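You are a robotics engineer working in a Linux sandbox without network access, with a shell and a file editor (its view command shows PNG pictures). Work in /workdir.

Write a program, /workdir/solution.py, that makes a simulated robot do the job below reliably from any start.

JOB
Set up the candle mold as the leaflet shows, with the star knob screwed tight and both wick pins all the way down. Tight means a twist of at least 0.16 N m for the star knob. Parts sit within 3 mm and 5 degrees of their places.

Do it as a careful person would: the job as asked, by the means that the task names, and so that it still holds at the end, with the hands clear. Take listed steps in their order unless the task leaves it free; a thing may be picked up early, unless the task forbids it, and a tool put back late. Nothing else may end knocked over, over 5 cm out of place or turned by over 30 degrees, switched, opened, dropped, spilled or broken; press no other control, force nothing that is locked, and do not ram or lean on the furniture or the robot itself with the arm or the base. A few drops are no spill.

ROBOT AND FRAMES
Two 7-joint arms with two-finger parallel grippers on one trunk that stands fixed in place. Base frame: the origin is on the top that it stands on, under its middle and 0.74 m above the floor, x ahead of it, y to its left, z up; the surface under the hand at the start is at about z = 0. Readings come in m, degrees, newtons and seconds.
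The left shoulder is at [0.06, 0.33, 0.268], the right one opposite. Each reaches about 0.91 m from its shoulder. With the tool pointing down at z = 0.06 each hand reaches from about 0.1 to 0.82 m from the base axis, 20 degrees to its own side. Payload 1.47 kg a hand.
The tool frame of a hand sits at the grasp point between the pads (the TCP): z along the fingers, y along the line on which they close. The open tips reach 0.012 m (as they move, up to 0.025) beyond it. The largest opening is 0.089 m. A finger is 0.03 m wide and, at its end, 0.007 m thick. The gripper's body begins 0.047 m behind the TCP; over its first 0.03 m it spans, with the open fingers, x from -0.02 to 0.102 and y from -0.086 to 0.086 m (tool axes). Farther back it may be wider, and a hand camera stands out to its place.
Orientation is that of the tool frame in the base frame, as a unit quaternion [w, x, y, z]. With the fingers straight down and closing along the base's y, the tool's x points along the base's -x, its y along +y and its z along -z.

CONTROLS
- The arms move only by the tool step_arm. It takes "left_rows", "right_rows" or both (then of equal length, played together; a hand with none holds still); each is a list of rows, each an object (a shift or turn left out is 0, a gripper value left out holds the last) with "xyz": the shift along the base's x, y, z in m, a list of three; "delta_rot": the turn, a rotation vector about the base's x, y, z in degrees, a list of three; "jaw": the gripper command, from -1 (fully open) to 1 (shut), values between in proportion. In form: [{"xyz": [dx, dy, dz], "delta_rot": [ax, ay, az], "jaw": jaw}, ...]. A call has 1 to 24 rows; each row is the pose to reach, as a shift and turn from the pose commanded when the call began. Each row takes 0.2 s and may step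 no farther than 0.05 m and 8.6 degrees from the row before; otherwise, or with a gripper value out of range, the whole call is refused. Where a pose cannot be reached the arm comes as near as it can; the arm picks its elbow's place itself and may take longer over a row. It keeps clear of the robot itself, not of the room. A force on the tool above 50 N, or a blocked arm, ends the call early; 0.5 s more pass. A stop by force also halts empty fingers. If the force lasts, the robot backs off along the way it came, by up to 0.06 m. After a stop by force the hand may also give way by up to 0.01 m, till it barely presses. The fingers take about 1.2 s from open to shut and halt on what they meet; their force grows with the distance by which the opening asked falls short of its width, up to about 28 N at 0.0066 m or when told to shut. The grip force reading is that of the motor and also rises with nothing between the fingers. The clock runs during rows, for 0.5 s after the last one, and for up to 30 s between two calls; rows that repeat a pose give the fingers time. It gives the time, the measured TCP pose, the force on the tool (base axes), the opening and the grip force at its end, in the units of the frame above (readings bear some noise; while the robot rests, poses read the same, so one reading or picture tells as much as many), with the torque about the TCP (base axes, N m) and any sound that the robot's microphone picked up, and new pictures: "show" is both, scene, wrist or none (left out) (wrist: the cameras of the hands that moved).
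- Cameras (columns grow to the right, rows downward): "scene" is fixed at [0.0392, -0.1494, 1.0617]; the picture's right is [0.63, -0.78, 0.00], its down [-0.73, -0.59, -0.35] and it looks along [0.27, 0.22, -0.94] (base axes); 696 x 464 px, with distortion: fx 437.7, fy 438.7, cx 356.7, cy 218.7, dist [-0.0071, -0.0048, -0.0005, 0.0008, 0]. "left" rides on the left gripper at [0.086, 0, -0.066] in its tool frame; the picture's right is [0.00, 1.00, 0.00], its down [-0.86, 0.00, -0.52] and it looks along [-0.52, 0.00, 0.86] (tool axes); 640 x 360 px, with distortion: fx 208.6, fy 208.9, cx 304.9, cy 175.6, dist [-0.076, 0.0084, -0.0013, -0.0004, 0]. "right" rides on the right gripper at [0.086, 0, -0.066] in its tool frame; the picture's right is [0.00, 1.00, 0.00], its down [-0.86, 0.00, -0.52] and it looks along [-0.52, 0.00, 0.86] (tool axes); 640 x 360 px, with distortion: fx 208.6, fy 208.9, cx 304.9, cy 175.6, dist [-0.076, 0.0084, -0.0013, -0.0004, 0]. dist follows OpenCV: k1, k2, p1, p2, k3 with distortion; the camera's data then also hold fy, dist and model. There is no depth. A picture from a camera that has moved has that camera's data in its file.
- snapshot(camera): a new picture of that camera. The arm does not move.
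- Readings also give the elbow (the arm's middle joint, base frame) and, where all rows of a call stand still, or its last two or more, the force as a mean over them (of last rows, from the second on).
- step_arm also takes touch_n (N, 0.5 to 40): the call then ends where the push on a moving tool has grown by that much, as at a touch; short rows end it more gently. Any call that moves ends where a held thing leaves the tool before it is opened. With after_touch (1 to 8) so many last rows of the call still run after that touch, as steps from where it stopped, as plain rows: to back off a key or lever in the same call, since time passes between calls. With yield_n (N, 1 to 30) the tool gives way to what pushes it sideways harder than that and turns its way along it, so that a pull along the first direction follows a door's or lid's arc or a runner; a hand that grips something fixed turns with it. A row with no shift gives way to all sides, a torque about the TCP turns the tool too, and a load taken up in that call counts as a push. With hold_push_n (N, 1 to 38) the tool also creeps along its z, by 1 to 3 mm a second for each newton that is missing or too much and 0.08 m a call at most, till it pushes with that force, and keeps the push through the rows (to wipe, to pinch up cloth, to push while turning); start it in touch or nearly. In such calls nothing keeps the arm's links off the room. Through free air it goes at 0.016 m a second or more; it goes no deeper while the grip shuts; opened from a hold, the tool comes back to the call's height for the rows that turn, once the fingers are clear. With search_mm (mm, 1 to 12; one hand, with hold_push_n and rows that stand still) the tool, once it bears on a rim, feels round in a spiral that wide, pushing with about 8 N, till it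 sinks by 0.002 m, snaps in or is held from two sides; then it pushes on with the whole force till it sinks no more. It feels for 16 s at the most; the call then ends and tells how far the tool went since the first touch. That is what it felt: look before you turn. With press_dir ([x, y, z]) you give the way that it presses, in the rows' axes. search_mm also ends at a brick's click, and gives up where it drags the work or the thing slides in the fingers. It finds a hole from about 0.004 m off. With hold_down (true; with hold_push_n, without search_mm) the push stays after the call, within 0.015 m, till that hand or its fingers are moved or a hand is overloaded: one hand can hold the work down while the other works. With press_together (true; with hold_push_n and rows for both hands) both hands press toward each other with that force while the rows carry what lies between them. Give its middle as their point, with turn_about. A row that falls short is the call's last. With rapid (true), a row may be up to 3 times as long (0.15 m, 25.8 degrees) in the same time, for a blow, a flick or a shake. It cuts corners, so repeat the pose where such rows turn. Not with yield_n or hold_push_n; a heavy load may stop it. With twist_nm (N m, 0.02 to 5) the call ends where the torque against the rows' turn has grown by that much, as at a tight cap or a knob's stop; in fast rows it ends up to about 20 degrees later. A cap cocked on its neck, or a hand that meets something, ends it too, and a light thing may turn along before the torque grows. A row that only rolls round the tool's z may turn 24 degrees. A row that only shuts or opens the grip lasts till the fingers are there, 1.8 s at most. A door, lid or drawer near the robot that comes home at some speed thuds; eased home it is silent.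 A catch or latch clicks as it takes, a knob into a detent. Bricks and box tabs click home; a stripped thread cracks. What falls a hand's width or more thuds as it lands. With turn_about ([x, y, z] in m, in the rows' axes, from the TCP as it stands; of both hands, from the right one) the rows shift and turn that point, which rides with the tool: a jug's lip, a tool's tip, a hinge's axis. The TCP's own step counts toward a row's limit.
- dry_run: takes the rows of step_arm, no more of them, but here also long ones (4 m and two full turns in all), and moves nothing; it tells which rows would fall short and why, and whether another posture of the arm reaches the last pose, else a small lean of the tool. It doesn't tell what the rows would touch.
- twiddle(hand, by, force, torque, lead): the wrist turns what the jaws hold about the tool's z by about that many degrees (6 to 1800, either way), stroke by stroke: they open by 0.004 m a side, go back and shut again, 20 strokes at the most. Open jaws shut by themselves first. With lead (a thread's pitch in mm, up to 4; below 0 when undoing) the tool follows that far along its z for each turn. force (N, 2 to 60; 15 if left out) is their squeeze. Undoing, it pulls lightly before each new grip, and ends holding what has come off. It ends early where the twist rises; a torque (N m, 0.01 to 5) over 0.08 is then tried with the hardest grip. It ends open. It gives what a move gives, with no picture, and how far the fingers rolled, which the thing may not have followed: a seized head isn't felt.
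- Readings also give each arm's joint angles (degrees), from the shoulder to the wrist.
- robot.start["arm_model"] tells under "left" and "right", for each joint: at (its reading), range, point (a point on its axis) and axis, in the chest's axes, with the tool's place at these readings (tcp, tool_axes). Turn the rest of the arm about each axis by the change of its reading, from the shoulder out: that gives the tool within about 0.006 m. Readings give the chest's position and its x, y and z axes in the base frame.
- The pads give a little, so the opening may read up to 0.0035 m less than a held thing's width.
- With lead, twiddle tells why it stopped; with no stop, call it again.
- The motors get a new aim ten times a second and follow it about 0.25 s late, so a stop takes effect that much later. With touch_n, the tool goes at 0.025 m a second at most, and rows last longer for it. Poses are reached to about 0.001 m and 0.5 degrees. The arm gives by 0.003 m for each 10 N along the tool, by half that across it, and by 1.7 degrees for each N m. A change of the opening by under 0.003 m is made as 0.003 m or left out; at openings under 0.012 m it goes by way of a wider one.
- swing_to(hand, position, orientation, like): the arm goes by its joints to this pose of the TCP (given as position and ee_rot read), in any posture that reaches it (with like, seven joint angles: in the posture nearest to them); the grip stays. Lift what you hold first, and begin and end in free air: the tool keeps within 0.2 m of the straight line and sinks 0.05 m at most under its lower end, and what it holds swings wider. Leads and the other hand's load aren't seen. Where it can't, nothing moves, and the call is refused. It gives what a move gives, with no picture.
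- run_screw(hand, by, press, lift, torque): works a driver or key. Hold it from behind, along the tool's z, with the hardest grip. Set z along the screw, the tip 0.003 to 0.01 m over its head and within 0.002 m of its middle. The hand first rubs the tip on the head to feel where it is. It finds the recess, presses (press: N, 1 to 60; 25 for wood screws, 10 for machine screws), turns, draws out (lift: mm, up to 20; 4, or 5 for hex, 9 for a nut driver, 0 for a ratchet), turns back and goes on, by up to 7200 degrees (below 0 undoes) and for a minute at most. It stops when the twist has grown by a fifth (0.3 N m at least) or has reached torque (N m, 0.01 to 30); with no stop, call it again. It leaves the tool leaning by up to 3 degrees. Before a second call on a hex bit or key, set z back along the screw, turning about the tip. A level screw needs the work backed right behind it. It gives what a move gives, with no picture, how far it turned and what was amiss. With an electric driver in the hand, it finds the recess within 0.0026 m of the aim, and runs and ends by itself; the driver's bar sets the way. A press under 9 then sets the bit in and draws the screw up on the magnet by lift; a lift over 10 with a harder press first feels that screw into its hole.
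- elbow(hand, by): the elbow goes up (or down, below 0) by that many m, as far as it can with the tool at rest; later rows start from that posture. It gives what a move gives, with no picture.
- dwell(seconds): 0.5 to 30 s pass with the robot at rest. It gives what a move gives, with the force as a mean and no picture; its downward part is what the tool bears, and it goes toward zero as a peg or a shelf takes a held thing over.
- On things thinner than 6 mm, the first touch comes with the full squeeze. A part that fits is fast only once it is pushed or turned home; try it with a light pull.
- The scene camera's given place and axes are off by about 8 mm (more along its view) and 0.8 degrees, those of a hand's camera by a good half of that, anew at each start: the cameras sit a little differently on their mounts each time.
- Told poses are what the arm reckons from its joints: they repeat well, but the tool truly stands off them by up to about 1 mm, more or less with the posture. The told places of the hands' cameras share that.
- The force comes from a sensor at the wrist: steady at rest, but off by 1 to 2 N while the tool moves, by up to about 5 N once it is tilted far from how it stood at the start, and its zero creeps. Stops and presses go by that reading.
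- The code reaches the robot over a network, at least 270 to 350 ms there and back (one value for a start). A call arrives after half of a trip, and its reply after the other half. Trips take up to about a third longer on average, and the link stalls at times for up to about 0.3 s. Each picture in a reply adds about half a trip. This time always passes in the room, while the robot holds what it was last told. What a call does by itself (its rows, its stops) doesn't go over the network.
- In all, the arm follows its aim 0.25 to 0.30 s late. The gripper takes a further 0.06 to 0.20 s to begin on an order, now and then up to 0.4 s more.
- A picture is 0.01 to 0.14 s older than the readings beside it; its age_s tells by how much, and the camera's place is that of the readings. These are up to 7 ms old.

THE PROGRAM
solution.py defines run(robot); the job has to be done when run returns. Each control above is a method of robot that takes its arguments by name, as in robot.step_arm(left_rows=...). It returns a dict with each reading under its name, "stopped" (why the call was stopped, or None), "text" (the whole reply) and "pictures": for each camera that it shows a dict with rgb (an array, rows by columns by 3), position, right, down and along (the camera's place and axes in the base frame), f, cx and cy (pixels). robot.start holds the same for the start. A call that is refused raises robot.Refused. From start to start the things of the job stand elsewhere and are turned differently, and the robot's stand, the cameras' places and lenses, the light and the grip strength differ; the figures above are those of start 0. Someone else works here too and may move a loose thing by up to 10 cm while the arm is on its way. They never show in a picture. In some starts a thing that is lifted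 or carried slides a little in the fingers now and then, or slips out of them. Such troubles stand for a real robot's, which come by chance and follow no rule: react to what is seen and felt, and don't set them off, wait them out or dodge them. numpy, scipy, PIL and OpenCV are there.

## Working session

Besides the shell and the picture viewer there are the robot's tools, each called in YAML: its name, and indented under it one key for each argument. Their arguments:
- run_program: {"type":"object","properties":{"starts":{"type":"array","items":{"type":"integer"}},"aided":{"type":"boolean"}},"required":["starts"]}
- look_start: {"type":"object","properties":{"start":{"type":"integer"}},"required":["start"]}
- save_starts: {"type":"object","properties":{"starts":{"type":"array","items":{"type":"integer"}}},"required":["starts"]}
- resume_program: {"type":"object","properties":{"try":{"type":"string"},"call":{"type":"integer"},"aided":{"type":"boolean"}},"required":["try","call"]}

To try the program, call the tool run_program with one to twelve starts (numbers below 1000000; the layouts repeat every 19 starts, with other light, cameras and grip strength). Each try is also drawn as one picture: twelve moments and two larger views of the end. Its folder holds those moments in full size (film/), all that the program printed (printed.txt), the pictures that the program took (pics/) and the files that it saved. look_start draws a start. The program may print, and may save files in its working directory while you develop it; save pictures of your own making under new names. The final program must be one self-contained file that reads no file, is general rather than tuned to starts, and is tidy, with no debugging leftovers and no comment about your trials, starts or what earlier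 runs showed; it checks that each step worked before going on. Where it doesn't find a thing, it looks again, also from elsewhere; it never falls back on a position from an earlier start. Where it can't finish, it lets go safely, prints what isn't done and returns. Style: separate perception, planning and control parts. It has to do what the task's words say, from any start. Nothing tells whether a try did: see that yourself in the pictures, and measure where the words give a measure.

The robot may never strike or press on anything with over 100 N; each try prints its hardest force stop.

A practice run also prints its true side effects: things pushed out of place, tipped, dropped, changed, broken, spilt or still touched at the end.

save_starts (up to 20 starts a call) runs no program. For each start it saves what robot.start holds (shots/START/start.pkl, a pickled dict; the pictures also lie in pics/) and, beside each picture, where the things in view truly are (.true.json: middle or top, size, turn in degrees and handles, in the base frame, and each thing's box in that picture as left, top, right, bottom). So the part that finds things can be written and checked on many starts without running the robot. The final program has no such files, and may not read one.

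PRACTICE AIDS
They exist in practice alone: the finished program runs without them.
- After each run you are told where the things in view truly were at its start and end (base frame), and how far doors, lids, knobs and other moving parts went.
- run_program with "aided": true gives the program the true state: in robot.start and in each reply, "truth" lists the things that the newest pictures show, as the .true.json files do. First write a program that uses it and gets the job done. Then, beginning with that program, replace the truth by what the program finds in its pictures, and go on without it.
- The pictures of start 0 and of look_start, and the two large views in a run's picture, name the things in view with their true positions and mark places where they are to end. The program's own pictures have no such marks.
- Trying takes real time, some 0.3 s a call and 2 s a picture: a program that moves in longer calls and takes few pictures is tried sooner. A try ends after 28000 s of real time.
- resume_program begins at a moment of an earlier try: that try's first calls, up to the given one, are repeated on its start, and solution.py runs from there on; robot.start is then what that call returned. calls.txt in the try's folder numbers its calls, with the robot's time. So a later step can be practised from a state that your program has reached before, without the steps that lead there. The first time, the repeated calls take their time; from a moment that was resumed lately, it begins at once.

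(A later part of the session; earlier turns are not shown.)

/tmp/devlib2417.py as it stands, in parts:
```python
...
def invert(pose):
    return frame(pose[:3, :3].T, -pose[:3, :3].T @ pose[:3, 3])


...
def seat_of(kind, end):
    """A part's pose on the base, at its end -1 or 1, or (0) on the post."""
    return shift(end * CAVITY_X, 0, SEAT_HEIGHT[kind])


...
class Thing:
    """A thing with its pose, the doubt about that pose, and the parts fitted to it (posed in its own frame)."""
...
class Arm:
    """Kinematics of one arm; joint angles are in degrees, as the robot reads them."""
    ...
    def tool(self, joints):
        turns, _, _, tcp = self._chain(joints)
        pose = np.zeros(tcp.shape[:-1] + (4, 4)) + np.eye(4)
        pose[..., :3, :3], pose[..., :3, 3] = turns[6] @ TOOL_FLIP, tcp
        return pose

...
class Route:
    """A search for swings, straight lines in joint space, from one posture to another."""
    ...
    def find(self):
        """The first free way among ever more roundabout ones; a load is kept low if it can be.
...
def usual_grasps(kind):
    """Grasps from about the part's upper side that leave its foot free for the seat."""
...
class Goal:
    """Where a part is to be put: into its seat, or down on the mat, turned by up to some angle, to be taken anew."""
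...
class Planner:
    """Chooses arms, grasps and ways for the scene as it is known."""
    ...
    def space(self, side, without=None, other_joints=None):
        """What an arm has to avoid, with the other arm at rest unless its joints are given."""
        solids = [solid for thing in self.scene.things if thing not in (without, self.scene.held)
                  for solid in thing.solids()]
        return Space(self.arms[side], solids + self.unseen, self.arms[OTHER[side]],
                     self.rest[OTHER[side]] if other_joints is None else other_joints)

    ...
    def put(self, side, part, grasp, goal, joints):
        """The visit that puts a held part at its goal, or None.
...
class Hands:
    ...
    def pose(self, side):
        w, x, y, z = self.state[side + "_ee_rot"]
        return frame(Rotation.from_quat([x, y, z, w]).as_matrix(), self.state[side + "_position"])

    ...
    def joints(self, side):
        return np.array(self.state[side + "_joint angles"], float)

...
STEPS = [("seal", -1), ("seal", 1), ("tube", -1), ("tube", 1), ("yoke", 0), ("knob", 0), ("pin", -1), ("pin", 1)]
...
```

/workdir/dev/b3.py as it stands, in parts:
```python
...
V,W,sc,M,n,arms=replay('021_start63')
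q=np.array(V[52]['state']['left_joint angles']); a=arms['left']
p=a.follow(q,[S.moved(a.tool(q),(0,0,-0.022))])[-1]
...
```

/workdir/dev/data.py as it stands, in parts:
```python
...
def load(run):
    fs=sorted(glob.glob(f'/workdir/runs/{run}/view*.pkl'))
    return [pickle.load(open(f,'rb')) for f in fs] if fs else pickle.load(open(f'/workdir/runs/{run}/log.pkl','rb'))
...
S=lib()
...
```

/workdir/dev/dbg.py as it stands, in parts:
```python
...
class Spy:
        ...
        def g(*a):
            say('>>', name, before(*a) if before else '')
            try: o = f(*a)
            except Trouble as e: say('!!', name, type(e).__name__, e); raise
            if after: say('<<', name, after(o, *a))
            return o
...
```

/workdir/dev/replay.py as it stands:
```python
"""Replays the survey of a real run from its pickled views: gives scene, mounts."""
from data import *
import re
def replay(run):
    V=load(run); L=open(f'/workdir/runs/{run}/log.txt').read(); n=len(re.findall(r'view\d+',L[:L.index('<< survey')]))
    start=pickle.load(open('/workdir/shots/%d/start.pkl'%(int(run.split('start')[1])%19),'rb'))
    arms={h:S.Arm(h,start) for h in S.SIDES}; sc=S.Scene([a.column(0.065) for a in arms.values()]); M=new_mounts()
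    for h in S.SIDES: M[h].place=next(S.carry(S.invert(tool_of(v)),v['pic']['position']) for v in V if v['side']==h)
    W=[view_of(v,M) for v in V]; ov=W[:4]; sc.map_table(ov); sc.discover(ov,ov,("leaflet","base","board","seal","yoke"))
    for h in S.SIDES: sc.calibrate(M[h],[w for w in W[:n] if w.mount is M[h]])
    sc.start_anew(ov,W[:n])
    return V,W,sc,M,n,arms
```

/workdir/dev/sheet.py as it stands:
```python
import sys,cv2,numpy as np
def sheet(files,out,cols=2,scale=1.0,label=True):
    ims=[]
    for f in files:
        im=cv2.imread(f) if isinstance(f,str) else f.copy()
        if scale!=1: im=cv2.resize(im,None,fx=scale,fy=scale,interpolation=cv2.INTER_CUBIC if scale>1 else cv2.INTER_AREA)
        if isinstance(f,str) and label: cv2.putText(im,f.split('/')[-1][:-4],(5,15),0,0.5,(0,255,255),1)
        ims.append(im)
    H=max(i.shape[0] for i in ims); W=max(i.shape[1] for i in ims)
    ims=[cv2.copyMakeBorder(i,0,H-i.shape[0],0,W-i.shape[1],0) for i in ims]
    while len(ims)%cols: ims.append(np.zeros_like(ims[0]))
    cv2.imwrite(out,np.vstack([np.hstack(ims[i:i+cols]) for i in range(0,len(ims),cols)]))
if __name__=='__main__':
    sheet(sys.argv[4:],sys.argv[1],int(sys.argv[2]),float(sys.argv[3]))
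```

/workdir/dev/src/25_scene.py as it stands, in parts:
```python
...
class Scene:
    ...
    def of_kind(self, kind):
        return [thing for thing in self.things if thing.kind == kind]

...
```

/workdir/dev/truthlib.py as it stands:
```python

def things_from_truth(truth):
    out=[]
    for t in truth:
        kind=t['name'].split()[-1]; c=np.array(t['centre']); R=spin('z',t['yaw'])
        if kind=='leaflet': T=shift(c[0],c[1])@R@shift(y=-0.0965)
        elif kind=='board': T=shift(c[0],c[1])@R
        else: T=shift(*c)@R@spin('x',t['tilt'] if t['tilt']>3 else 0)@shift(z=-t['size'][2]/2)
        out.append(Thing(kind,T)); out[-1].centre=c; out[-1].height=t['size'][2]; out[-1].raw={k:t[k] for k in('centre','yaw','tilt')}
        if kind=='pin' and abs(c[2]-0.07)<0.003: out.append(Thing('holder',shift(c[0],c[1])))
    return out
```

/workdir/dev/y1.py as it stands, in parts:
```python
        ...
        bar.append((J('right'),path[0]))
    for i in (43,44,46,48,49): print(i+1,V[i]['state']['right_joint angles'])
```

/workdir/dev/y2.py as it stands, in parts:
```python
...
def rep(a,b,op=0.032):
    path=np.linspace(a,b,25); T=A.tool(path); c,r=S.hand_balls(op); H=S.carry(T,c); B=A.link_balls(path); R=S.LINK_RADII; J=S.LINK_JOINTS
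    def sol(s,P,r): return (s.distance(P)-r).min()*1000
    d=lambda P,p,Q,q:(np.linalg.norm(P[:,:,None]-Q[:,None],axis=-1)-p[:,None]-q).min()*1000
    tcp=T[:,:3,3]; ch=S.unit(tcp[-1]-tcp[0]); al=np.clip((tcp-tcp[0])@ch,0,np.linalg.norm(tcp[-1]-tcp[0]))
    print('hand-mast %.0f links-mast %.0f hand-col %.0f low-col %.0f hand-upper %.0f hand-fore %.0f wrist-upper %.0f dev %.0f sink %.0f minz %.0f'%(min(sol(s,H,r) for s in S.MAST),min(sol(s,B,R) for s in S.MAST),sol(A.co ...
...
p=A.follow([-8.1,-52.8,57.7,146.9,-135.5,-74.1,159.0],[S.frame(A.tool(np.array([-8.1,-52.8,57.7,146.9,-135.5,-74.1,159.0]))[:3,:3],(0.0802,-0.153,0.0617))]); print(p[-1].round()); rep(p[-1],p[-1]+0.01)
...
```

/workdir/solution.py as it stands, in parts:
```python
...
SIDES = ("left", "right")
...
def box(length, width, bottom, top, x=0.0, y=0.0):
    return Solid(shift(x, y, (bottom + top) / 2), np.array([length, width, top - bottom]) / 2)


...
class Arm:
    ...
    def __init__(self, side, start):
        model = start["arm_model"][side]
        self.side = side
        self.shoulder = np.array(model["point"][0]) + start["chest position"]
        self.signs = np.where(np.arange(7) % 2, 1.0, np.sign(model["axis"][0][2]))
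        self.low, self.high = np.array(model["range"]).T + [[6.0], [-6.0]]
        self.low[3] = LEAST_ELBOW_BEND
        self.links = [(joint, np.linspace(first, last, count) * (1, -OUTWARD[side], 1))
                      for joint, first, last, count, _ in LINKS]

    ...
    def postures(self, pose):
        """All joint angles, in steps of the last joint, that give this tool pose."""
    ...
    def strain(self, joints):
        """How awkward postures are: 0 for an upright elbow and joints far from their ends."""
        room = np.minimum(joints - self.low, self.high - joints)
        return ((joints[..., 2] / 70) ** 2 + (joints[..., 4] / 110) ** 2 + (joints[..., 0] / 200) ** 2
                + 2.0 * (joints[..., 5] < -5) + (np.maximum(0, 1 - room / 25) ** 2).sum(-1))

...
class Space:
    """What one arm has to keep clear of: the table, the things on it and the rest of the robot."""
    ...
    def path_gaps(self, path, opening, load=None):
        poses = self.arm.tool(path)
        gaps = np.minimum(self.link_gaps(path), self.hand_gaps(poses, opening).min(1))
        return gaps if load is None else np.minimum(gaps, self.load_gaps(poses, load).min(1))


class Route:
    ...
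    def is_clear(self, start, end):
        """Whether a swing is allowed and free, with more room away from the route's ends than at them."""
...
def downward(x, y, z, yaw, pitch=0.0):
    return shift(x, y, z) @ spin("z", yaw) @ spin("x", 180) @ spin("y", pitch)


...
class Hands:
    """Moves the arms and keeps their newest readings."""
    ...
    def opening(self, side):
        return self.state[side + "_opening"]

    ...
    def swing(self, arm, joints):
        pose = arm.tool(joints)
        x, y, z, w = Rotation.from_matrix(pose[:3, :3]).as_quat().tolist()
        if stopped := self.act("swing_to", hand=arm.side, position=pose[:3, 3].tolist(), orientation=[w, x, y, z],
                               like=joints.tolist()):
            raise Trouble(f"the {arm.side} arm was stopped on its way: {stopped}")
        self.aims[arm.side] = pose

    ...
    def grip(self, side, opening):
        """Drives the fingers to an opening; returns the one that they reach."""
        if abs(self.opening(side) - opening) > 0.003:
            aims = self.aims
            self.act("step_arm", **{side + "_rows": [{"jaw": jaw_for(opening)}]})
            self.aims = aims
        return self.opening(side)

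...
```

```bash
cd /workdir; sed -n '350,440p' runs/025_start105/log.txt | grep -v "look_at\|check_hold" | cut -c1-150; sed -n '186,196p' runs/025_start105/calls.txt | cut -c1-300; echo; grep -n "no free way" -B16 -A6 runs/025_start106/log.txt | cut -c1-150 | grep -v "look_at\|check_hold"| head -70; grep -c REFUSED runs/02[45]*/log.txt
```

```text
   c178 t503 step_ r 3x xyz=[0.0, 0.1, 40.0]  -> [259.8, 125.9, 163.8] F[-0.3, 0.1, -0.1] Tz0.01 op38.4/0 
   c179 view53
report yoke 0.67 [-0.8, -0.1, -1.0] 0.3
   c180 t505 step_ r 1x xyz=[-0.6, -1.3, 21.3] delta_rot=[-0.24, 0.15, -0.05]  -> [258.8, 124.0, 185.4] F[-0.2, 0.0, 0.2] Tz0.01 op38.4/0 
>> fetch 
<< fetch 262
>> take ('kn:r0', 6.4)
   c181 t508 step_ r 1x jaw=-0.12  -> [258.9, 124.2, 185.5] F[-0.1, -0.1, -0.1] Tz0.01 op50.3/0 
   c182 t511 swing r   -> [294.4, 223.9, 434.1] F[-0.4, 0.1, 0.1] Tz-0.04 op50.3/0 
   c183 t515 swing r   -> [169.6, -191.1, 174.9] F[-0.2, 0.0, 0.0] Tz0.01 op50.3/0 
   c184 view54
   c185 t518 step_ r 3x xyz=[-0.0, -0.0, -90.8]  -> [169.7, -191.2, 84.3] F[-0.2, 0.2, 0.2] Tz0.01 op50.3/0 
   c186 view55
   c187 t523 step_ r 6x xyz=[0.3, 0.2, -39.7] delta_rot=[0.01, 0.0, -0.06] {'touch_n': 5} -> [170.3, -190.9, 45.0] F[0.0, 0.0, 0.3] Tz0.01 op50.3/0 
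   c188 t525 step_ r 1x jaw=1.0  -> [170.2, -190.8, 45.1] F[-0.1, 0.2, 0.5] Tz0.01 op32.0/28 
   c189 t527 step_ r 4x xyz=[0.0, 0.0, 136.4] delta_rot=[-0.01, -0.0, 0.06]  -> [170.2, -190.6, 180.9] F[-0.2, 0.0, -0.1] Tz0.02 op32.0/28 
   c190 view56
>> deliver 
   REFUSED swing_to it found no way there; nothing moved
   REFUSED swing_to it found no way there; nothing moved
   REFUSED swing_to it found no way there; nothing moved
   REFUSED swing_to it found no way there; nothing moved
   REFUSED swing_to it found no way there; nothing moved
   REFUSED swing_to it found no way there; nothing moved
   REFUSED swing_to it found no way there; nothing moved
   REFUSED swing_to it found no way there; nothing moved
!! deliver Barred no free way was found for the right arm
>> deliver 
>> set_down 
   REFUSED swing_to it found no way there; nothing moved
   REFUSED swing_to it found no way there; nothing moved
   REFUSED swing_to it found no way there; nothing moved
   REFUSED swing_to it found no way there; nothing moved
   c191 t537 swing r   -> [343.5, -84.6, 281.1] F[-0.4, 0.2, -0.2] Tz-0.04 op32.0/28 
   REFUSED swing_to it found no way there; nothing moved
   REFUSED swing_to it found no way there; nothing moved
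   REFUSED swing_to it found no way there; nothing moved
   c192 t540 swing r   -> [438.5, -76.7, 390.5] F[-0.3, 0.4, -0.5] Tz-0.07 op32.0/28 
   REFUSED swing_to it found no way there; nothing moved
!! set_down Barred no free way was found for the right arm
!! deliver Barred no free way was found for the right arm
>> deliver 
>> set_down 
   REFUSED swing_to it found no way there; nothing moved
   REFUSED swing_to it found no way there; nothing moved
   c193 t544 swing r   -> [404.1, -127.0, 363.1] F[-0.2, 0.4, -0.3] Tz-0.04 op32.0/28 
   c194 t546 swing r   -> [300.4, -280.0, 181.2] F[0.0, 0.2, -0.1] Tz0.0 op32.0/28 
   c195 view57
   c196 t548 step_ r 4x xyz=[0.1, -0.4, -137.0]  -> [300.1, -280.3, 44.1] F[-0.5, -0.1, -0.1] Tz0.01 op32.0/28 
   c197 t551 step_ r 12x xyz=[0.0, 0.0, -12.0] {'touch_n': 3} -> [300.8, -279.9, 36.1] F[-0.3, 0.0, 0.3] Tz0.0 op32.0/28 stopped in row 11 (right hand
   c198 t553 step_ r 1x jaw=-0.12  -> [300.8, -279.9, 36.0] F[-0.2, 0.0, -0.1] Tz0.0 op50.0/0 
   c199 t554 step_ r 2x xyz=[-0.0, 0.1, 40.0]  -> [300.3, -279.9, 76.1] F[-0.2, 0.0, 0.0] Tz0.0 op50.0/0 
   c200 view58
   c201 t557 step_ r 3x xyz=[-0.2, -0.0, 99.0] delta_rot=[0.12, 0.03, -0.03]  -> [300.2, -279.6, 174.6] F[-0.2, 0.1, 0.0] Tz-0.01 op50.0/0 
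>> fetch 
<< fetch 272
>> take ('kn:l0', 1.1)
   c202 t560 step_ l 1x jaw=-0.12  -> [199.4, 600.3, 400.1] F[0.1, 0.6, -0.5] Tz0.01 op49.6/0 
   c203 t562 swing r   -> [199.8, -599.3, 400.7] F[-0.1, 0.2, -0.1] Tz-0.01 op50.0/0 
   c204 t566 swing l   -> [468.3, 279.3, 425.1] F[0.3, 0.6, -0.5] Tz0.02 op49.6/0 
   c205 t568 swing l   -> [301.5, -278.9, 175.3] F[0.2, 0.5, -0.6] Tz0.01 op49.6/0 
   c206 view59
   c207 t572 step_ l 3x xyz=[0.0, -0.0, -99.4]  -> [300.1, -279.6, 77.0] F[0.0, 0.7, -0.7] Tz0.01 op49.6/0 
   c208 view60
   c209 t576 step_ l 7x xyz=[-1.0, -0.4, -40.1] {'touch_n': 5} -> [299.3, -280.1, 36.4] F[0.1, 0.4, -0.7] Tz0.02 op49.6/0 
   c210 t579 step_ l 1x jaw=1.0  -> [299.3, -280.4, 36.8] F[0.0, 0.9, 1.3] Tz0.01 op32.0/28 
   c211 t582 step_ l 5x xyz=[0.0, 0.0, 145.0]  -> [299.2, -279.9, 179.8] F[-0.1, 0.3, -0.9] Tz0.0 op32.0/28 
   c212 view61
>> deliver 
   c213 t586 swing l   -> [260.3, 124.7, 188.7] F[0.2, 0.5, -0.6] Tz0.01 op32.0/28 
>> insert 
>> sight 
   c214 view62
186 518.7 s snapshot
187 523.3 s step_arm
188 525.0 s step_arm
189 526.9 s step_arm
190 527.2 s snapshot
191 537.3 s swing_to
192 540.2 s swing_to
193 543.5 s swing_to
194 546.0 s swing_to
195 546.3 s snapshot
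196 548.3 s step_arm

142-   c85 view25
145-   c86 t218 step_ l 3x xyz=[0.3, -0.1, -94.9]  -> [509.6, -220.2, 80.6] F[0.1, -0.5, 0.7] Tz0.01 op46.4/25 
146-   c87 t221 step_ l 7x xyz=[0.0, 0.0, -6.0] {'touch_n': 3} -> [509.5, -220.0, 74.2] F[0.2, -0.4, 0.5] Tz0.01 op46.4/24 
147-   c88 t222 step_ l 1x jaw=-0.53  -> [509.5, -220.0, 74.5] F[0.0, -0.4, 0.9] Tz0.03 op68.0/0 
148-   c89 t223 step_ l 2x xyz=[14.6, 30.8, 21.0]  -> [524.3, -189.6, 95.8] F[-0.1, -0.4, 0.3] Tz0.04 op68.0/0 
149-   c90 t225 step_ l 2x xyz=[-0.3, 0.1, 79.9]  -> [523.8, -189.5, 175.1] F[0.0, 0.1, 0.7] Tz0.06 op68.0/0 
150->> search 
151-   c91 view26
152->> fetch 
153-<< fetch 102
154->> take ('se:r-15', 7.8)
155-   c92 t250 step_ r 1x jaw=-0.37  -> [199.7, -600.0, 400.0] F[0.8, -0.1, -0.4] Tz0.0 op60.8/0 
156-   c93 t252 swing l   -> [465.5, 395.9, 425.7] F[0.2, -0.4, 0.7] Tz-0.01 op68.0/0 
157-   c94 t254 swing l   -> [199.1, 600.4, 399.6] F[0.0, 0.0, 0.2] Tz-0.01 op68.0/0 
158:!! take Barred no free way was found for the right arm
159->> fetch 
160-<< fetch 153
161->> take ('se:r-30', 8.0)
162-   c95 t286 step_ r 1x jaw=-0.53  -> [199.5, -600.1, 399.9] F[0.6, -0.2, -0.3] Tz0.0 op68.0/0 
163:!! take Barred no free way was found for the right arm
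164->> fetch 
165-<< fetch 211
166->> take ('se:r60', 8.7)
167-   c96 t317 step_ r 1x jaw=-0.37  -> [199.5, -600.1, 399.9] F[0.8, -0.2, -0.3] Tz0.0 op60.8/0 
168-   c97 t320 swing r   -> [108.0, -422.2, 459.8] F[0.3, -0.2, -0.2] Tz0.0 op60.8/0 
169-   c98 t324 swing r   -> [-1.9, -176.1, 415.0] F[0.4, -0.5, 0.1] Tz0.02 op60.8/0 
runs/024_start64/log.txt:0
runs/024_start65/log.txt:0
runs/024_start66/log.txt:0
runs/024_start67/log.txt:7
runs/024_start68/log.txt:0
runs/024_start70/log.txt:0
runs/024_start71/log.txt:0
runs/024_start72/log.txt:0
runs/024_start73/log.txt:0
runs/024_start74/log.txt:0
runs/024_start75/log.txt:0
runs/024_start76/log.txt:60
runs/025_start100/log.txt:0
runs/025_start101/log.txt:0
runs/025_start102/log.txt:1
runs/025_start103/log.txt:0
runs/025_start104/log.txt:0
runs/025_start105/log.txt:21
runs/025_start106/log.txt:7
runs/025_start108/log.txt:0
runs/025_start109/log.txt:0
runs/025_start110/log.txt:2
runs/025_start111/log.txt:6
runs/025_start112/log.txt:0
```

```bash
cd /workdir; for s in 024_start67 025_start102 025_start106 025_start110 025_start111; do echo == $s; grep -n "REFUSED" -B4 -A2 runs/$s/log.txt | cut -c1-110 | grep -v "look_at\|check_hold\|<< fetch\|>> fetch" | uniq -f1 -c | cut -c1-110 | head -44; done; cat dev/y2.py
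```

```text
== 024_start67
      1 283-   c144 view43
      1 286->> deliver 
      4 287:   REFUSED swing_to it found no way there; nothing moved
      1 291-   c145 t333 swing r   -> [200.6, -152.4, 206.0] F[-0.2, -0.4, -0.1] Tz0.0 op32.0/28 
      1 292:   REFUSED swing_to it found no way there; nothing moved
      1 293-!! deliver Barred no free way was found for the right arm
      1 294->> deliver 
      1 --
      1 303-   c149 t340 step_ r 4x xyz=[4.8, 43.1, 119.1] delta_rot=[0.04, 0.18, 0.1]  -> [85.1, -109.8, 181.
      1 304->> deliver 
      1 305->> set_down 
      1 306-   c150 t343 swing r   -> [136.8, 89.6, 405.1] F[-0.9, -1.1, -0.3] Tz-0.02 op32.0/28 
      1 307:   REFUSED swing_to it found no way there; nothing moved
      1 308-   c151 t345 swing r   -> [204.4, 133.6, 430.8] F[-0.9, -1.2, 0.1] Tz0.0 op32.0/28 
      1 309:   REFUSED swing_to it found no way there; nothing moved
      1 310-   c152 t348 swing r   -> [221.9, 11.7, 366.0] F[-0.8, -1.2, -0.3] Tz0.04 op32.0/28 
      1 311-   c153 t350 swing r   -> [80.2, -119.1, 180.7] F[0.3, -0.2, -0.2] Tz0.0 op32.0/28 
== 025_start102
      1 157->> deliver 
      1 158-   c99 t273 swing l   -> [400.9, 82.8, 316.7] F[0.6, 1.8, -3.1] Tz-0.2 op39.6/20 
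      1 159:   REFUSED swing_to it found no way there; nothing moved
      1 160-   c100 t275 swing l   -> [435.4, 124.3, 307.3] F[1.0, 1.3, -3.1] Tz-0.18 op39.6/20 
      1 161-   c101 t277 swing l   -> [230.0, 158.2, 180.5] F[0.1, -0.1, -0.5] Tz0.0 op39.6/21 
== 025_start106
      1 46-   c39 view13
      1 49->> set_down 
      1 50:   REFUSED swing_to it found no way there; nothing moved
      1 51-   c40 t115 swing l   -> [714.9, -125.9, 233.4] F[-0.7, -0.9, -0.1] Tz-0.03 op46.7/22 
      1 52:   REFUSED swing_to it found no way there; nothing moved
      1 53-   c41 t117 swing l   -> [715.0, -125.6, 292.6] F[-0.1, -1.2, -0.6] Tz0.04 op46.7/23 
      1 54:   REFUSED swing_to it found no way there; nothing moved
      1 55-   c42 t118 swing l   -> [714.5, -126.5, 353.6] F[0.1, -1.2, -0.4] Tz0.04 op46.7/23 
      1 56:   REFUSED swing_to it found no way there; nothing moved
      1 57-   c43 t121 swing l   -> [632.1, -69.9, 591.7] F[-0.9, -1.4, -0.5] Tz0.0 op46.7/23 
      1 58:   REFUSED swing_to it found no way there; nothing moved
      1 59-   c44 t123 swing l   -> [657.5, -64.9, 474.8] F[-0.4, -1.3, -0.1] Tz0.03 op46.7/22 
      1 60-   c45 t128 swing l   -> [415.1, -178.0, 174.9] F[-0.7, -0.7, 0.2] Tz0.01 op46.7/23 
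      1 --
      1 135->> deliver 
      1 136->> set_down 
      1 137:   REFUSED swing_to it found no way there; nothing moved
      1 138-   c82 t210 swing l   -> [424.8, -168.3, 234.3] F[0.5, 0.5, -0.8] Tz0.07 op46.4/25 
      1 139:   REFUSED swing_to it found no way there; nothing moved
      1 140-   c83 t212 swing l   -> [446.3, -180.8, 243.8] F[0.9, 0.2, -0.2] Tz-0.01 op46.4/25 
      1 141-   c84 t216 swing l   -> [509.8, -219.6, 174.9] F[-0.1, 0.1, 0.0] Tz0.08 op46.4/25 
== 025_start110
      1 44-   c37 view13
      1 47->> set_down 
      1 48:   REFUSED swing_to it found no way there; nothing moved
      1 49-   c38 t114 swing r   -> [360.8, -49.0, 426.7] F[0.3, 0.1, -0.1] Tz-0.01 op45.0/25 
      1 50-   c39 t116 swing r   -> [463.8, -170.3, 235.1] F[0.8, -0.1, -1.2] Tz0.04 op45.0/24 
      1 --
      1 131->> deliver 
      1 132->> set_down 
      1 133:   REFUSED swing_to it found no way there; nothing moved
      1 134-   c82 t235 swing r   -> [553.4, -231.9, 235.2] F[-0.7, 0.0, -2.0] Tz-0.05 op45.3/24 
      1 135-   c83 t239 swing r   -> [518.6, -248.4, 175.4] F[0.9, 0.2, -1.1] Tz0.09 op45.3/24 
== 025_start111
      1 82->> set_down 
      1 83-   c59 t170 swing r   -> [575.6, -269.0, 470.4] F[0.2, 1.2, -1.3] Tz-0.19 op20.2/21 
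      6 84:   REFUSED swing_to it found no way there; nothing moved
      1 90-   c60 t176 swing r   -> [554.7, -285.6, 484.9] F[0.2, 1.0, -1.6] Tz-0.16 op20.2/21 
      1 91-   c61 t178 swing r   -> [431.4, -480.9, 158.1] F[-0.2, 0.4, -0.9] Tz0.01 op20.2/21 
from data import *
start=pickle.load(open('/workdir/shots/10/start.pkl','rb')); arms={h:S.Arm(h,start) for h in S.SIDES}; A=arms['right']
def rep(a,b,op=0.032):
    path=np.linspace(a,b,25); T=A.tool(path); c,r=S.hand_balls(op); H=S.carry(T,c); B=A.link_balls(path); R=S.LINK_RADII; J=S.LINK_JOINTS
    def sol(s,P,r): return (s.distance(P)-r).min()*1000
    d=lambda P,p,Q,q:(np.linalg.norm(P[:,:,None]-Q[:,None],axis=-1)-p[:,None]-q).min()*1000
    tcp=T[:,:3,3]; ch=S.unit(tcp[-1]-tcp[0]); al=np.clip((tcp-tcp[0])@ch,0,np.linalg.norm(tcp[-1]-tcp[0]))
    print('hand-mast %.0f links-mast %.0f hand-col %.0f low-col %.0f hand-upper %.0f hand-fore %.0f wrist-upper %.0f dev %.0f sink %.0f minz %.0f'%(min(sol(s,H,r) for s in S.MAST),min(sol(s,B,R) for s in S.MAST),sol(A.column(0.065),H,r),sol(A.column(0.065),B[:,J>3],R[J>3]),d(H,r,B[:,J<3],R[J<3]),d(H,r,B[:,J==4],R[J==4]),d(B[:,J>3],R[J>3],B[:,J<3],R[J<3]),np.linalg.norm(tcp-tcp[0]-al[:,None]*ch,axis=1).max()*1000,(min(tcp[0,2],tcp[-1,2])-tcp[:,2].min())*1000,tcp[:,2].min()*1000))
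a=[-32.3,-41.1,57.3,143.9,-142.9,-66.5,151.1]
for b in ([32,-14,24,146,-61,14,77],[37,-18,21,146,-47,17,63],[45,-30,25,154,-37,23,64],[40,-26,29,156,-47,18,74]): rep(a,b)
print('76'); q=[[15.6,-12.,3.6,138.9,0.8,52.8,-40.1],[-47,22,54,128,-20,51,-23],[-84,41,99,132,-39,34,-36],[-104,68,108,162,-47,44,-39],[-148,82,92,173,-39,37,-59]]
for x,y in zip(q,q[1:]): rep(x,y)
print('views')
for x in ([-8.1,-52.8,57.7,146.9,-135.5,-74.1,159.0],[128.1,-68.3,-36.9,163.9,-34.4,81.6,129.6],[150.5,-87.6,-48.7,161.8,-49.4,99.4,148.3]): rep(x,np.array(x)+0.01)
p=A.follow([-8.1,-52.8,57.7,146.9,-135.5,-74.1,159.0],[S.frame(A.tool(np.array([-8.1,-52.8,57.7,146.9,-135.5,-74.1,159.0]))[:3,:3],(0.0802,-0.153,0.0617))]); print(p[-1].round()); rep(p[-1],p[-1]+0.01)
Q=[]
for f in glob.glob('/workdir/runs/02[14]*/view*.pkl'):
    v=pickle.load(open(f,'rb')); Q.append(v['state'][v['side']+'_joint angles'])
Q=np.array(Q); print(len(Q),np.percentile(Q[:,3],[50,75,90,95,99,100]),np.percentile(Q[:,5],[0,1,5,25,50]))
```

```bash
cd /workdir/dev; cat > y7.py <<'E'
from replay import *
exec(open('y2.py').read().split("a=[-32.3")[0].split('\n',1)[1])
V,W,sc,M,n,arms=replay('025_start105')
for i in (53,54,55,56,57,58): q=np.array(V[i-1]['state']['right_joint angles']); print(i,q); rep(q,q+0.01)
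mold=sc.of_kind('base')[0]
mold.fitted=[S.Thing(k,S.seat_of(k,e)) for k,e in S.STEPS[:5]]
for k in ('seal','tube','yoke'):
    for t in sc.of_kind(k): sc.things.remove(t)
q=np.array(V[55]['state']['right_joint angles']); J={'right':q,'left':np.array(V[55]['state']['left_joint angles'])}
P=S.Planner(arms,sc,J.get); knob=sc.of_kind('knob')[0]; sc.held=knob; g=[g for g in S.usual_grasps('knob') if g.pitch==0][0]
v=P.put('right',knob,g,S.Goal(mold.pose@S.seat_of('knob',0),True),q); print('goal',v.joints.round())
barred=[]; load=S.Thing('knob',S.invert(g.pose))
for _ in range(8):
    path=S.Route(P.space('right',other_joints=J['left']),q,v.joints,0.032,load,barred).find()
    if not path: break
    print([p.round().astype(int).tolist() for p in path], A.tool(path[0])[:3,3].round(3)); rep(q,path[0]); barred.append((q,path[0]))
E
export OMP_NUM_THREADS=1; python3 y7.py
```

```text
53 [ 59.6   9.3   7.  116.6  -1.4  54.1   0.3]
hand-mast 187 links-mast 183 hand-col 371 low-col 215 hand-upper 330 hand-fore 22 wrist-upper 30 dev 0 sink 0 minz 164
54 [133.4 -52.2 -48.1 154.3 141.7 -71.1 -96.2]
hand-mast 151 links-mast 121 hand-col 51 low-col 55 hand-upper 55 hand-fore 12 wrist-upper 12 dev 0 sink 0 minz 175
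55 [137.7 -43.  -62.7 162.8 130.6 -52.7 -91.4]
hand-mast 117 links-mast 111 hand-col 51 low-col 22 hand-upper 75 hand-fore 12 wrist-upper 1 dev 0 sink 0 minz 84
56 [133.2 -52.2 -47.4 153.5 142.3 -71.9 -96.7]
hand-mast 154 links-mast 122 hand-col 51 low-col 57 hand-upper 55 hand-fore 12 wrist-upper 13 dev 0 sink 0 minz 181
57 [  6.4 -45.5   5.1 161.8   3.9  63.7  -8.8]
hand-mast 294 links-mast 162 hand-col 118 low-col 70 hand-upper 130 hand-fore 22 wrist-upper 2 dev 0 sink 0 minz 181
58 [  6.9 -30.    6.3 172.5   5.1  37.3  -8.7]
hand-mast 275 links-mast 165 hand-col 118 low-col 17 hand-upper 142 hand-fore 22 wrist-upper -16 dev 0 sink 0 minz 76
goal [ 64.   7.   3. 115.  -0.  58.  -0.]
[[78, -33, -18, 158, 41, 21, -43], [64, 7, 3, 115, 0, 58, 0]] [0.237 0.046 0.246]
hand-mast 154 links-mast 122 hand-col 51 low-col 28 hand-upper 55 hand-fore 12 wrist-upper 8 dev 91 sink 2 minz 179
[[84, -29, -22, 159, 52, 15, -54], [64, 7, 3, 115, 0, 58, 0]] [0.237 0.046 0.211]
hand-mast 153 links-mast 122 hand-col 51 low-col 22 hand-upper 55 hand-fore 12 wrist-upper 6 dev 86 sink 3 minz 178
[[78, -20, -27, 145, 48, 28, -57], [64, 7, 3, 115, 0, 58, 0]] [0.315 0.061 0.246]
hand-mast 153 links-mast 122 hand-col 51 low-col 57 hand-upper 55 hand-fore 12 wrist-upper 13 dev 65 sink 1 minz 179
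[[66, -2, -9, 120, 25, 28, -19], [64, 7, 3, 115, 0, 58, 0]] [0.358 0.172 0.311]
hand-mast 154 links-mast 122 hand-col 51 low-col 57 hand-upper 55 hand-fore 12 wrist-upper 13 dev 130 sink 0 minz 181
[[69, -2, -13, 124, 22, 21, -23], [64, 7, 3, 115, 0, 58, 0]] [0.383 0.16  0.298]
hand-mast 154 links-mast 122 hand-col 51 low-col 57 hand-upper 55 hand-fore 12 wrist-upper 13 dev 127 sink 0 minz 181
[[89, -29, -21, 149, 82, -22, -64], [64, 7, 3, 115, 0, 58, 0]] [0.367 0.012 0.324]
hand-mast 154 links-mast 122 hand-col 51 low-col 55 hand-upper 55 hand-fore 12 wrist-upper 13 dev 33 sink 0 minz 181
[[80, -4, -12, 119, 30, 30, -14], [64, 7, 3, 115, 0, 58, 0]] [0.253 0.222 0.337]
hand-mast 154 links-mast 121 hand-col 51 low-col 57 hand-upper 55 hand-fore 12 wrist-upper 13 dev 141 sink 0 minz 181
[[84, -10, -20, 118, 21, 28, -6], [64, 7, 3, 115, 0, 58, 0]] [0.307 0.193 0.407]
hand-mast 154 links-mast 122 hand-col 51 low-col 57 hand-upper 55 hand-fore 12 wrist-upper 13 dev 100 sink 0 minz 181
```

```bash
cd /workdir/dev; cat > y8.py <<'E'
from data import *
start=pickle.load(open('/workdir/shots/10/start.pkl','rb')); A=S.Arm('right',start)
def tilt(a,b):
    T=A.tool(np.linspace(a,b,25)); t=np.degrees(np.arccos(-T[:,2,2])); print('tilt ends %.0f %.0f max %.0f'%(t[0],t[-1],t.max()),'maxjoint',np.abs(np.array(a)-b).max())
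q=[133.2,-52.2,-47.4,153.5,142.3,-71.9,-96.7]
for b in ([78,-33,-18,158,41,21,-43],[84,-29,-22,159,52,15,-54],[78,-20,-27,145,48,28,-57],[66,-2,-9,120,25,28,-19],[69,-2,-13,124,22,21,-23],[89,-29,-21,149,82,-22,-64],[80,-4,-12,119,30,30,-14],[84,-10,-20,118,21,28,-6]): tilt(q,b)
a=[-32.3,-41.1,57.3,143.9,-142.9,-66.5,151.1]
for b in ([32,-14,24,146,-61,14,77],[37,-18,21,146,-47,17,63],[45,-30,25,154,-37,23,64],[40,-26,29,156,-47,18,74]): tilt(a,b)
E
python3 y8.py; grep -n "REFUSED" -B1 -A1 /workdir/runs/024_start76/log.txt | cut -c1-120 | uniq -f1 -c | head -40; cat x_resume.py
```

```text
tilt ends 0 44 max 61 maxjoint 101.30000000000001
tilt ends 0 45 max 55 maxjoint 90.30000000000001
tilt ends 0 44 max 59 maxjoint 99.9
tilt ends 0 38 max 69 maxjoint 117.30000000000001
tilt ends 0 39 max 68 maxjoint 120.30000000000001
tilt ends 0 60 max 60 maxjoint 60.30000000000001
tilt ends 0 41 max 70 maxjoint 112.30000000000001
tilt ends 0 47 max 74 maxjoint 121.30000000000001
tilt ends 0 44 max 53 maxjoint 81.9
tilt ends 0 43 max 57 maxjoint 95.9
tilt ends 0 43 max 59 maxjoint 105.9
tilt ends 0 43 max 54 maxjoint 95.9
      1 376-   c188 t450 swing r   -> [349.7, -161.8, 164.3] F[-0.5, 0.1, -1.0] Tz-0.06 op37.6/0 
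      1 377:   REFUSED swing_to it found no way there; nothing moved
      1 378-   c189 t452 swing r   -> [350.4, -161.1, 224.6] F[-0.6, 0.0, -1.0] Tz-0.08 op37.6/0 
      1 379:   REFUSED swing_to it found no way there; nothing moved
      1 380-   c190 t453 swing r   -> [351.6, -160.3, 284.5] F[-0.6, 0.2, -0.9] Tz-0.07 op37.6/0 
      1 381:   REFUSED swing_to it found no way there; nothing moved
      1 382-   c191 t455 swing r   -> [352.5, -159.8, 345.0] F[-0.6, 0.3, -0.6] Tz-0.06 op37.6/0 
      1 383:   REFUSED swing_to it found no way there; nothing moved
      1 384-   c192 t457 swing r   -> [353.3, -158.7, 404.9] F[-0.5, 0.2, -0.9] Tz-0.07 op37.6/0 
      1 385:   REFUSED swing_to it found no way there; nothing moved
      1 386-!! take Barred no free way was found for the right arm
      1 --
      1 389->> take ('yo:r-120*', 19.0)
      2 390:   REFUSED swing_to it found no way there; nothing moved
      1 392-   c193 t467 swing r   -> [353.5, -158.7, 464.9] F[-0.3, 0.2, -1.1] Tz-0.05 op37.6/0 
      2 393:   REFUSED swing_to it found no way there; nothing moved
      1 395-   c194 t470 swing r   -> [363.2, -292.8, 315.2] F[-0.5, 0.4, -1.1] Tz-0.1 op37.6/0 
      1 396:   REFUSED swing_to it found no way there; nothing moved
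      1 397-!! take Barred no free way was found for the right arm
      1 --
      1 400->> take ('yo:r-120*', 21.9)
      2 401:   REFUSED swing_to it found no way there; nothing moved
      1 403-   c195 t479 swing r   -> [363.3, -292.7, 315.1] F[-0.2, 0.5, -1.1] Tz-0.06 op37.6/0 
      1 404:   REFUSED swing_to it found no way there; nothing moved
      1 405-   c196 t481 swing r   -> [363.3, -292.7, 315.1] F[-0.3, 0.3, -1.1] Tz-0.07 op37.6/0 
      1 406:   REFUSED swing_to it found no way there; nothing moved
      1 407-   c197 t482 swing r   -> [363.3, -292.7, 315.1] F[-0.1, 0.5, -1.2] Tz-0.06 op37.6/0 
      1 408:   REFUSED swing_to it found no way there; nothing moved
      1 409-!! take Barred no free way was found for the right arm
      1 --
      1 412->> take ('yo:r-120*', 24.9)
      2 413:   REFUSED swing_to it found no way there; nothing moved
      1 415-   c198 t492 swing r   -> [363.3, -292.7, 315.1] F[-0.3, 0.5, -1.1] Tz-0.07 op37.6/0 
      1 416:   REFUSED swing_to it found no way there; nothing moved
      1 417-   c199 t493 swing r   -> [363.3, -292.7, 315.1] F[-0.2, 0.5, -1.0] Tz-0.08 op37.6/0 
      1 418:   REFUSED swing_to it found no way there; nothing moved
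      1 419-   c200 t495 swing r   -> [363.3, -292.7, 315.1] F[-0.2, 0.5, -1.2] Tz-0.07 op37.6/0 
      1 420:   REFUSED swing_to it found no way there; nothing moved
      1 421-!! take Barred no free way was found for the right arm
      1 --

def prepare(job, spy):
    job.scene.last_fitted = [Thing(k, seat_of(k, e)) for k, e in STEPS[:7]]
    job.knob_tight = True
```

```bash
cd /workdir/dev; cat > x_swing.py <<'E'

import pickle
def run(robot):
    S0 = robot.start
    if 'arm_model' not in S0: S0['arm_model'] = ARM_MODEL
    arms = {s: Arm(s, S0) for s in SIDES}; A = arms['right']; H = Hands(robot); R = []
    def sw(q, tag):
        a = H.joints('right')
        try: H.swing(A, np.array(q, float)); ok = True
        except Barred: ok = False
        except Trouble as e: print('trouble', e); ok = True
        R.append((tag, a, np.array(q, float), ok, H.joints('right'), H.opening('right'))); return ok
    q0 = H.joints('right'); b = np.array([78, -20, -27, 145, 48, 28, -57.]); print(q0)
    for f in np.arange(0.1, 1.01, 0.1):
        ok = sw(q0 + f * (b - q0), 'frac'); back = sw(q0, 'back') if ok else None
        print('frac', round(f, 1), ok, back)
    for f in np.arange(0.1, 1.01, 0.1): print('step', round(f, 1), sw(q0 + f * (b - q0), 'step'), H.joints('right'))
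    space = Space(A, [box(0.8, 1.4, 0, 0.15, x=0.6), box(0.3, 0.6, 0, 0.29, x=0.58, y=0.16)], arms['left'], H.joints('left')); rng = np.random.default_rng(1)
    def sample():
        while True:
            P = A.postures(downward(rng.uniform(0.15, 0.6), rng.uniform(-0.5, 0.05), rng.uniform(0.2, 0.42), rng.uniform(0, 360), rng.uniform(-65, 65)))
            if len(P):
                q = P[rng.integers(len(P))]
                if A.strain(q) < 8 and space.path_gaps(q[None], 0.05)[0] > 0.005: return q
    for tag in ('held', 'empty'):
        n = 0
        for _ in range(6000):
            q = sample(); a = H.joints('right'); q = a + (q - a) * rng.choice([1, 1, 0.5])
            if Route(space, a, q, 0.05, None, []).is_clear(a, q) and space.path_gaps(q[None], 0.05)[0] > 0.005:
                sw(q, tag); n += 1
                if n >= 150: break
        print(tag, n, sum(r[3] for r in R if r[0] == tag))
        pickle.dump(R, open('swings.pkl', 'wb'))
        H.grip('right', 0.06)
E
python3 - <<'E'
import pickle,numpy as np
d=pickle.load(open('/workdir/shots/105/start.pkl','rb'))
import json
open('/workdir/dev/x_model.py','w').write('\nARM_MODEL = '+repr(json.loads(json.dumps(d['arm_model'],default=lambda a:np.asarray(a).tolist())))+'\n')
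E
cd /workdir; cat dev/src/[0-5]*.py dev/x_model.py dev/x_swing.py > solution.py; python3 -m py_compile solution.py
```

```text
(no output)
```

resume_program:
  try: "025_start105"
  call: 189

```text
start 105: the program ran to its end; ended at 1429 s after 326 calls; force stops 0; side effects: none; picture: runs/026_start105/film.png
truly, at the start (base frame, m): mold base middle [0.26, 0.125, 0.062], turned -113.0 degrees; mold seal middle [0.205, 0.283, 0.018], turned -90.0 degrees; mold tube middle [0.265, 0.37, 0.052], turned -90.0 degrees; wick pin middle [0.273, 0.281, 0.07], turned -90.0 degrees; mold seal middle [0.363, -0.201, 0.016], turned 103.0 degrees; mold tube middle [0.247, -0.267, 0.024], turned -179.0 degrees; wick pin middle [0.271, -0.081, 0.07], turned -90.0 degrees; mold yoke middle [0.332, 0.325, 0.018], turned -90.0 degrees; star knob middle [0.169, -0.191, 0.021], turned 149.0 degrees; candle mold leaflet middle [0.518, 0.163, 0.133], turned -89.0 degrees; star knob board middle [0.26, -0.125, 0.025], turned -90.0 degrees; yoke board middle [0.26, 0.325, 0.025], turned -90.0 degrees
truly, at the end (base frame, m): mold base middle [0.26, 0.125, 0.062], turned -113.0 degrees; mold seal middle [0.242, 0.084, 0.019], turned -108.0 degrees; mold tube middle [0.242, 0.084, 0.063], turned -93.0 degrees; wick pin middle [0.273, 0.281, 0.07], turned -90.0 degrees; mold seal middle [0.277, 0.166, 0.019], turned 23.0 degrees; mold tube middle [0.277, 0.166, 0.063], turned 77.0 degrees; wick pin middle [0.271, -0.081, 0.07], turned -90.0 degrees; mold yoke middle [0.259, 0.125, 0.108], turned -113.0 degrees; star knob board middle [0.26, -0.125, 0.025], turned -90.0 degrees
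[132.9 -52.6 -47.  153.8 142.4 -72.  -96.5]
frac 0.1 True True
frac 0.2 True True
frac 0.3 True True
frac 0.4 True True
frac 0.5 True True
frac 0.6 False None
frac 0.7 False None
frac 0.8 False None
frac 0.9 False None
frac 1.0 False None
step 0.1 True [125.9 -48.1 -44.7 152.6 134.  -60.8 -94.4]
step 0.2 True [120.5 -44.6 -42.4 151.6 124.9 -50.8 -90. ]
step 0.3 True [114.6 -41.4 -39.9 150.9 115.5 -40.4 -85.8]
step 0.4 True [108.9 -38.5 -37.8 150.  106.1 -30.3 -81.7]
step 0.5 True [103.6 -35.6 -35.9 149.2  96.4 -20.6 -77.7]
step 0.6 True [ 99.5 -32.8 -34.6 149.   83.7 -11.8 -70.3]
step 0.7 True [ 94.3 -29.6 -32.7 147.5  77.1  -2.1 -69.4]
step 0.8 True [ 89.  -26.5 -31.1 146.7  67.7   8.2 -65.6]
step 0.9 True [ 82.1 -22.8 -27.8 145.6  58.1  18.7 -61.2]
step 1.0 True [ 78.  -20.  -27.  145.1  48.4  27.7 -57.2]
held 150 118
empty 150 149
```

```bash
cd /workdir/dev; cat > y9.py <<'E'
from data import *
start=pickle.load(open('/workdir/shots/105/start.pkl','rb')); A=S.Arm('right',start)
R=pickle.load(open('/workdir/runs/026_start105/swings.pkl','rb')); rows=[]
for tag,a,b,ok,got,op in R:
    T=A.tool(np.linspace(a,b,41)); t=np.degrees(np.arccos(-T[:,2,2])); Rm=S.Rotation.from_matrix(T[:,:3,:3])
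    g=T[:,2,:3]; ga=np.degrees(np.arccos(np.clip(g@g[0],-1,1))); gb=np.degrees(np.arccos(np.clip(g@g[-1],-1,1)))
    za=np.degrees(np.arccos(np.clip(T[:,:3,2]@T[0,:3,2],-1,1)))
    tot=np.degrees((Rm[0].inv()*Rm).magnitude()); 
    rows.append((tag,ok,t[0],t[-1],t.max(),ga[-1],ga.max(),ga.max()-ga[-1],(ga+gb).max()-ga[-1],za.max(),tot[-1],tot.max(),np.abs(a-b).max(),np.abs(got-b).max()))
print('tag ok t0 t1 tmax | gEnd gMax gExc gDetour | zMax rotEnd rotMax | dq miss')
for r in rows:
    if r[0]=='frac' or (r[0] in('held','empty') and not r[1]): print(r[0],int(r[1]),np.round(r[2:]).astype(int))
H=np.array([r[1:] for r in rows if r[0]=='held'],float)
for j,n in enumerate('t0 t1 tmax gEnd gMax gExc gDetour zMax rotEnd rotMax dq'.split(),1):
    best=max((((H[:,j]<th)==H[:,0]).mean(),th) for th in H[:,j]); print(n,np.round(best,2))
E
python3 y9.py
```

```text
tag ok t0 t1 tmax | gEnd gMax gExc gDetour | zMax rotEnd rotMax | dq miss
frac 1 [ 0 14 14 14 14  0  0 14 15 15 10  0]
frac 1 [ 0 27 27 27 27  0  0 27 28 28 20  0]
frac 1 [ 0 38 38 38 38  0  0 38 39 39 29  2]
frac 1 [ 0 48 48 47 47  0  0 47 48 48 39  2]
frac 1 [ 0 55 55 55 55  0  0 55 55 55 49  2]
frac 0 [ 0 58 58 58 58  0  0 58 59 59 59 59]
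frac 0 [ 0 59 59 59 59  0  1 59 62 62 69 69]
frac 0 [ 0 57 59 57 59  2  5 59 62 62 79 79]
frac 0 [ 0 52 59 52 59  7 15 59 61 62 89 89]
frac 0 [ 0 44 59 44 59 15 30 59 58 62 99 99]
held 0 [ 45  18  50  63  70   7  43  28 169 179 174 174]
held 0 [ 28  84  84  73  73   0  10  57  89  89 133 133]
held 0 [ 53   8  57  45  47   2  32  51  83  83 110 110]
held 0 [106  14 106 119 131  12  53 111 135 135 166 166]
held 0 [ 12  56  56  44  44   0  31  67 161 161 130 130]
held 0 [ 12  48  48  60  60   0  55  46 118 178 261 261]
held 0 [ 12  34  34  28  28   0  12  32 125 125  84  84]
held 0 [ 26  17  26  12  24  12  24  22  16  25 185 185]
held 0 [26 12 26 16 16  0  1 17 19 19 44 44]
held 0 [ 7 76 76 82 82  0  3 81 82 82 83 83]
held 0 [  7  54  57  61  64   3  30  63  67  69 111 111]
held 0 [54 12 54 42 42  0  1 42 45 45 87 87]
held 0 [ 54  55  56  63  89  26 110  84 165 179 209 209]
held 0 [ 57  92  92 145 145   0   7 125 145 145 107 107]
held 0 [ 57  13  63  69  69   0  36  51 131 131 127 127]
held 0 [29 79 81 62 62  0 12 51 73 73 89 89]
held 0 [  7  19  19  26  26   0  16  26  27  27 157 157]
held 0 [ 59  31  59  28  92  64 128  40  51 179 171 171]
held 0 [23 54 54 77 77  0  1 77 78 78 82 82]
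held 0 [ 40  64  64  24  37  13  72  99 147 147 174 174]
held 0 [ 56  45  57  93  93   0  17  27 120 120  91  91]
held 0 [106  83 111  73  73   0   4  37  76  76  39  39]
held 0 [ 56  21  56  74  84  10  54  68 119 119 142 142]
held 0 [ 60  48  84  12 141 129 259  24  21 178 232 232]
held 0 [  1  88  88  89  89   0  39  87 157 157  81  81]
held 0 [ 58  29  59  87  87   0  32  40 162 179  94  94]
held 0 [46 55 64 10 22 12 24 40 56 56 78 78]
held 0 [ 46   0  46  46  53   7  36  46 172 172 101 101]
held 0 [ 57  34  57  91  91   0  29  33 151 151  95  95]
held 0 [ 25  33  51  47  59  12  87  33 119 177 183 183]
held 0 [ 27  49  49  32  64  32 109  22  41 177 212 212]
held 0 [ 21  22  22   9   9   0   8  39 157 157 227 227]
empty 0 [ 49 131 131 126 126   0   2 104 136 136  86  86]
t0 [  0.78 120.27]
t1 [  0.78 120.4 ]
tmax [  0.78 120.86]
gEnd [  0.79 144.75]
gMax [  0.8  131.15]
gExc [0.83 7.03]
gDetour [ 0.85 28.76]
zMax [  0.79 124.84]
rotEnd [  0.78 178.12]
rotMax [  0.8  177.14]
dq [  0.81 171.2 ]
```

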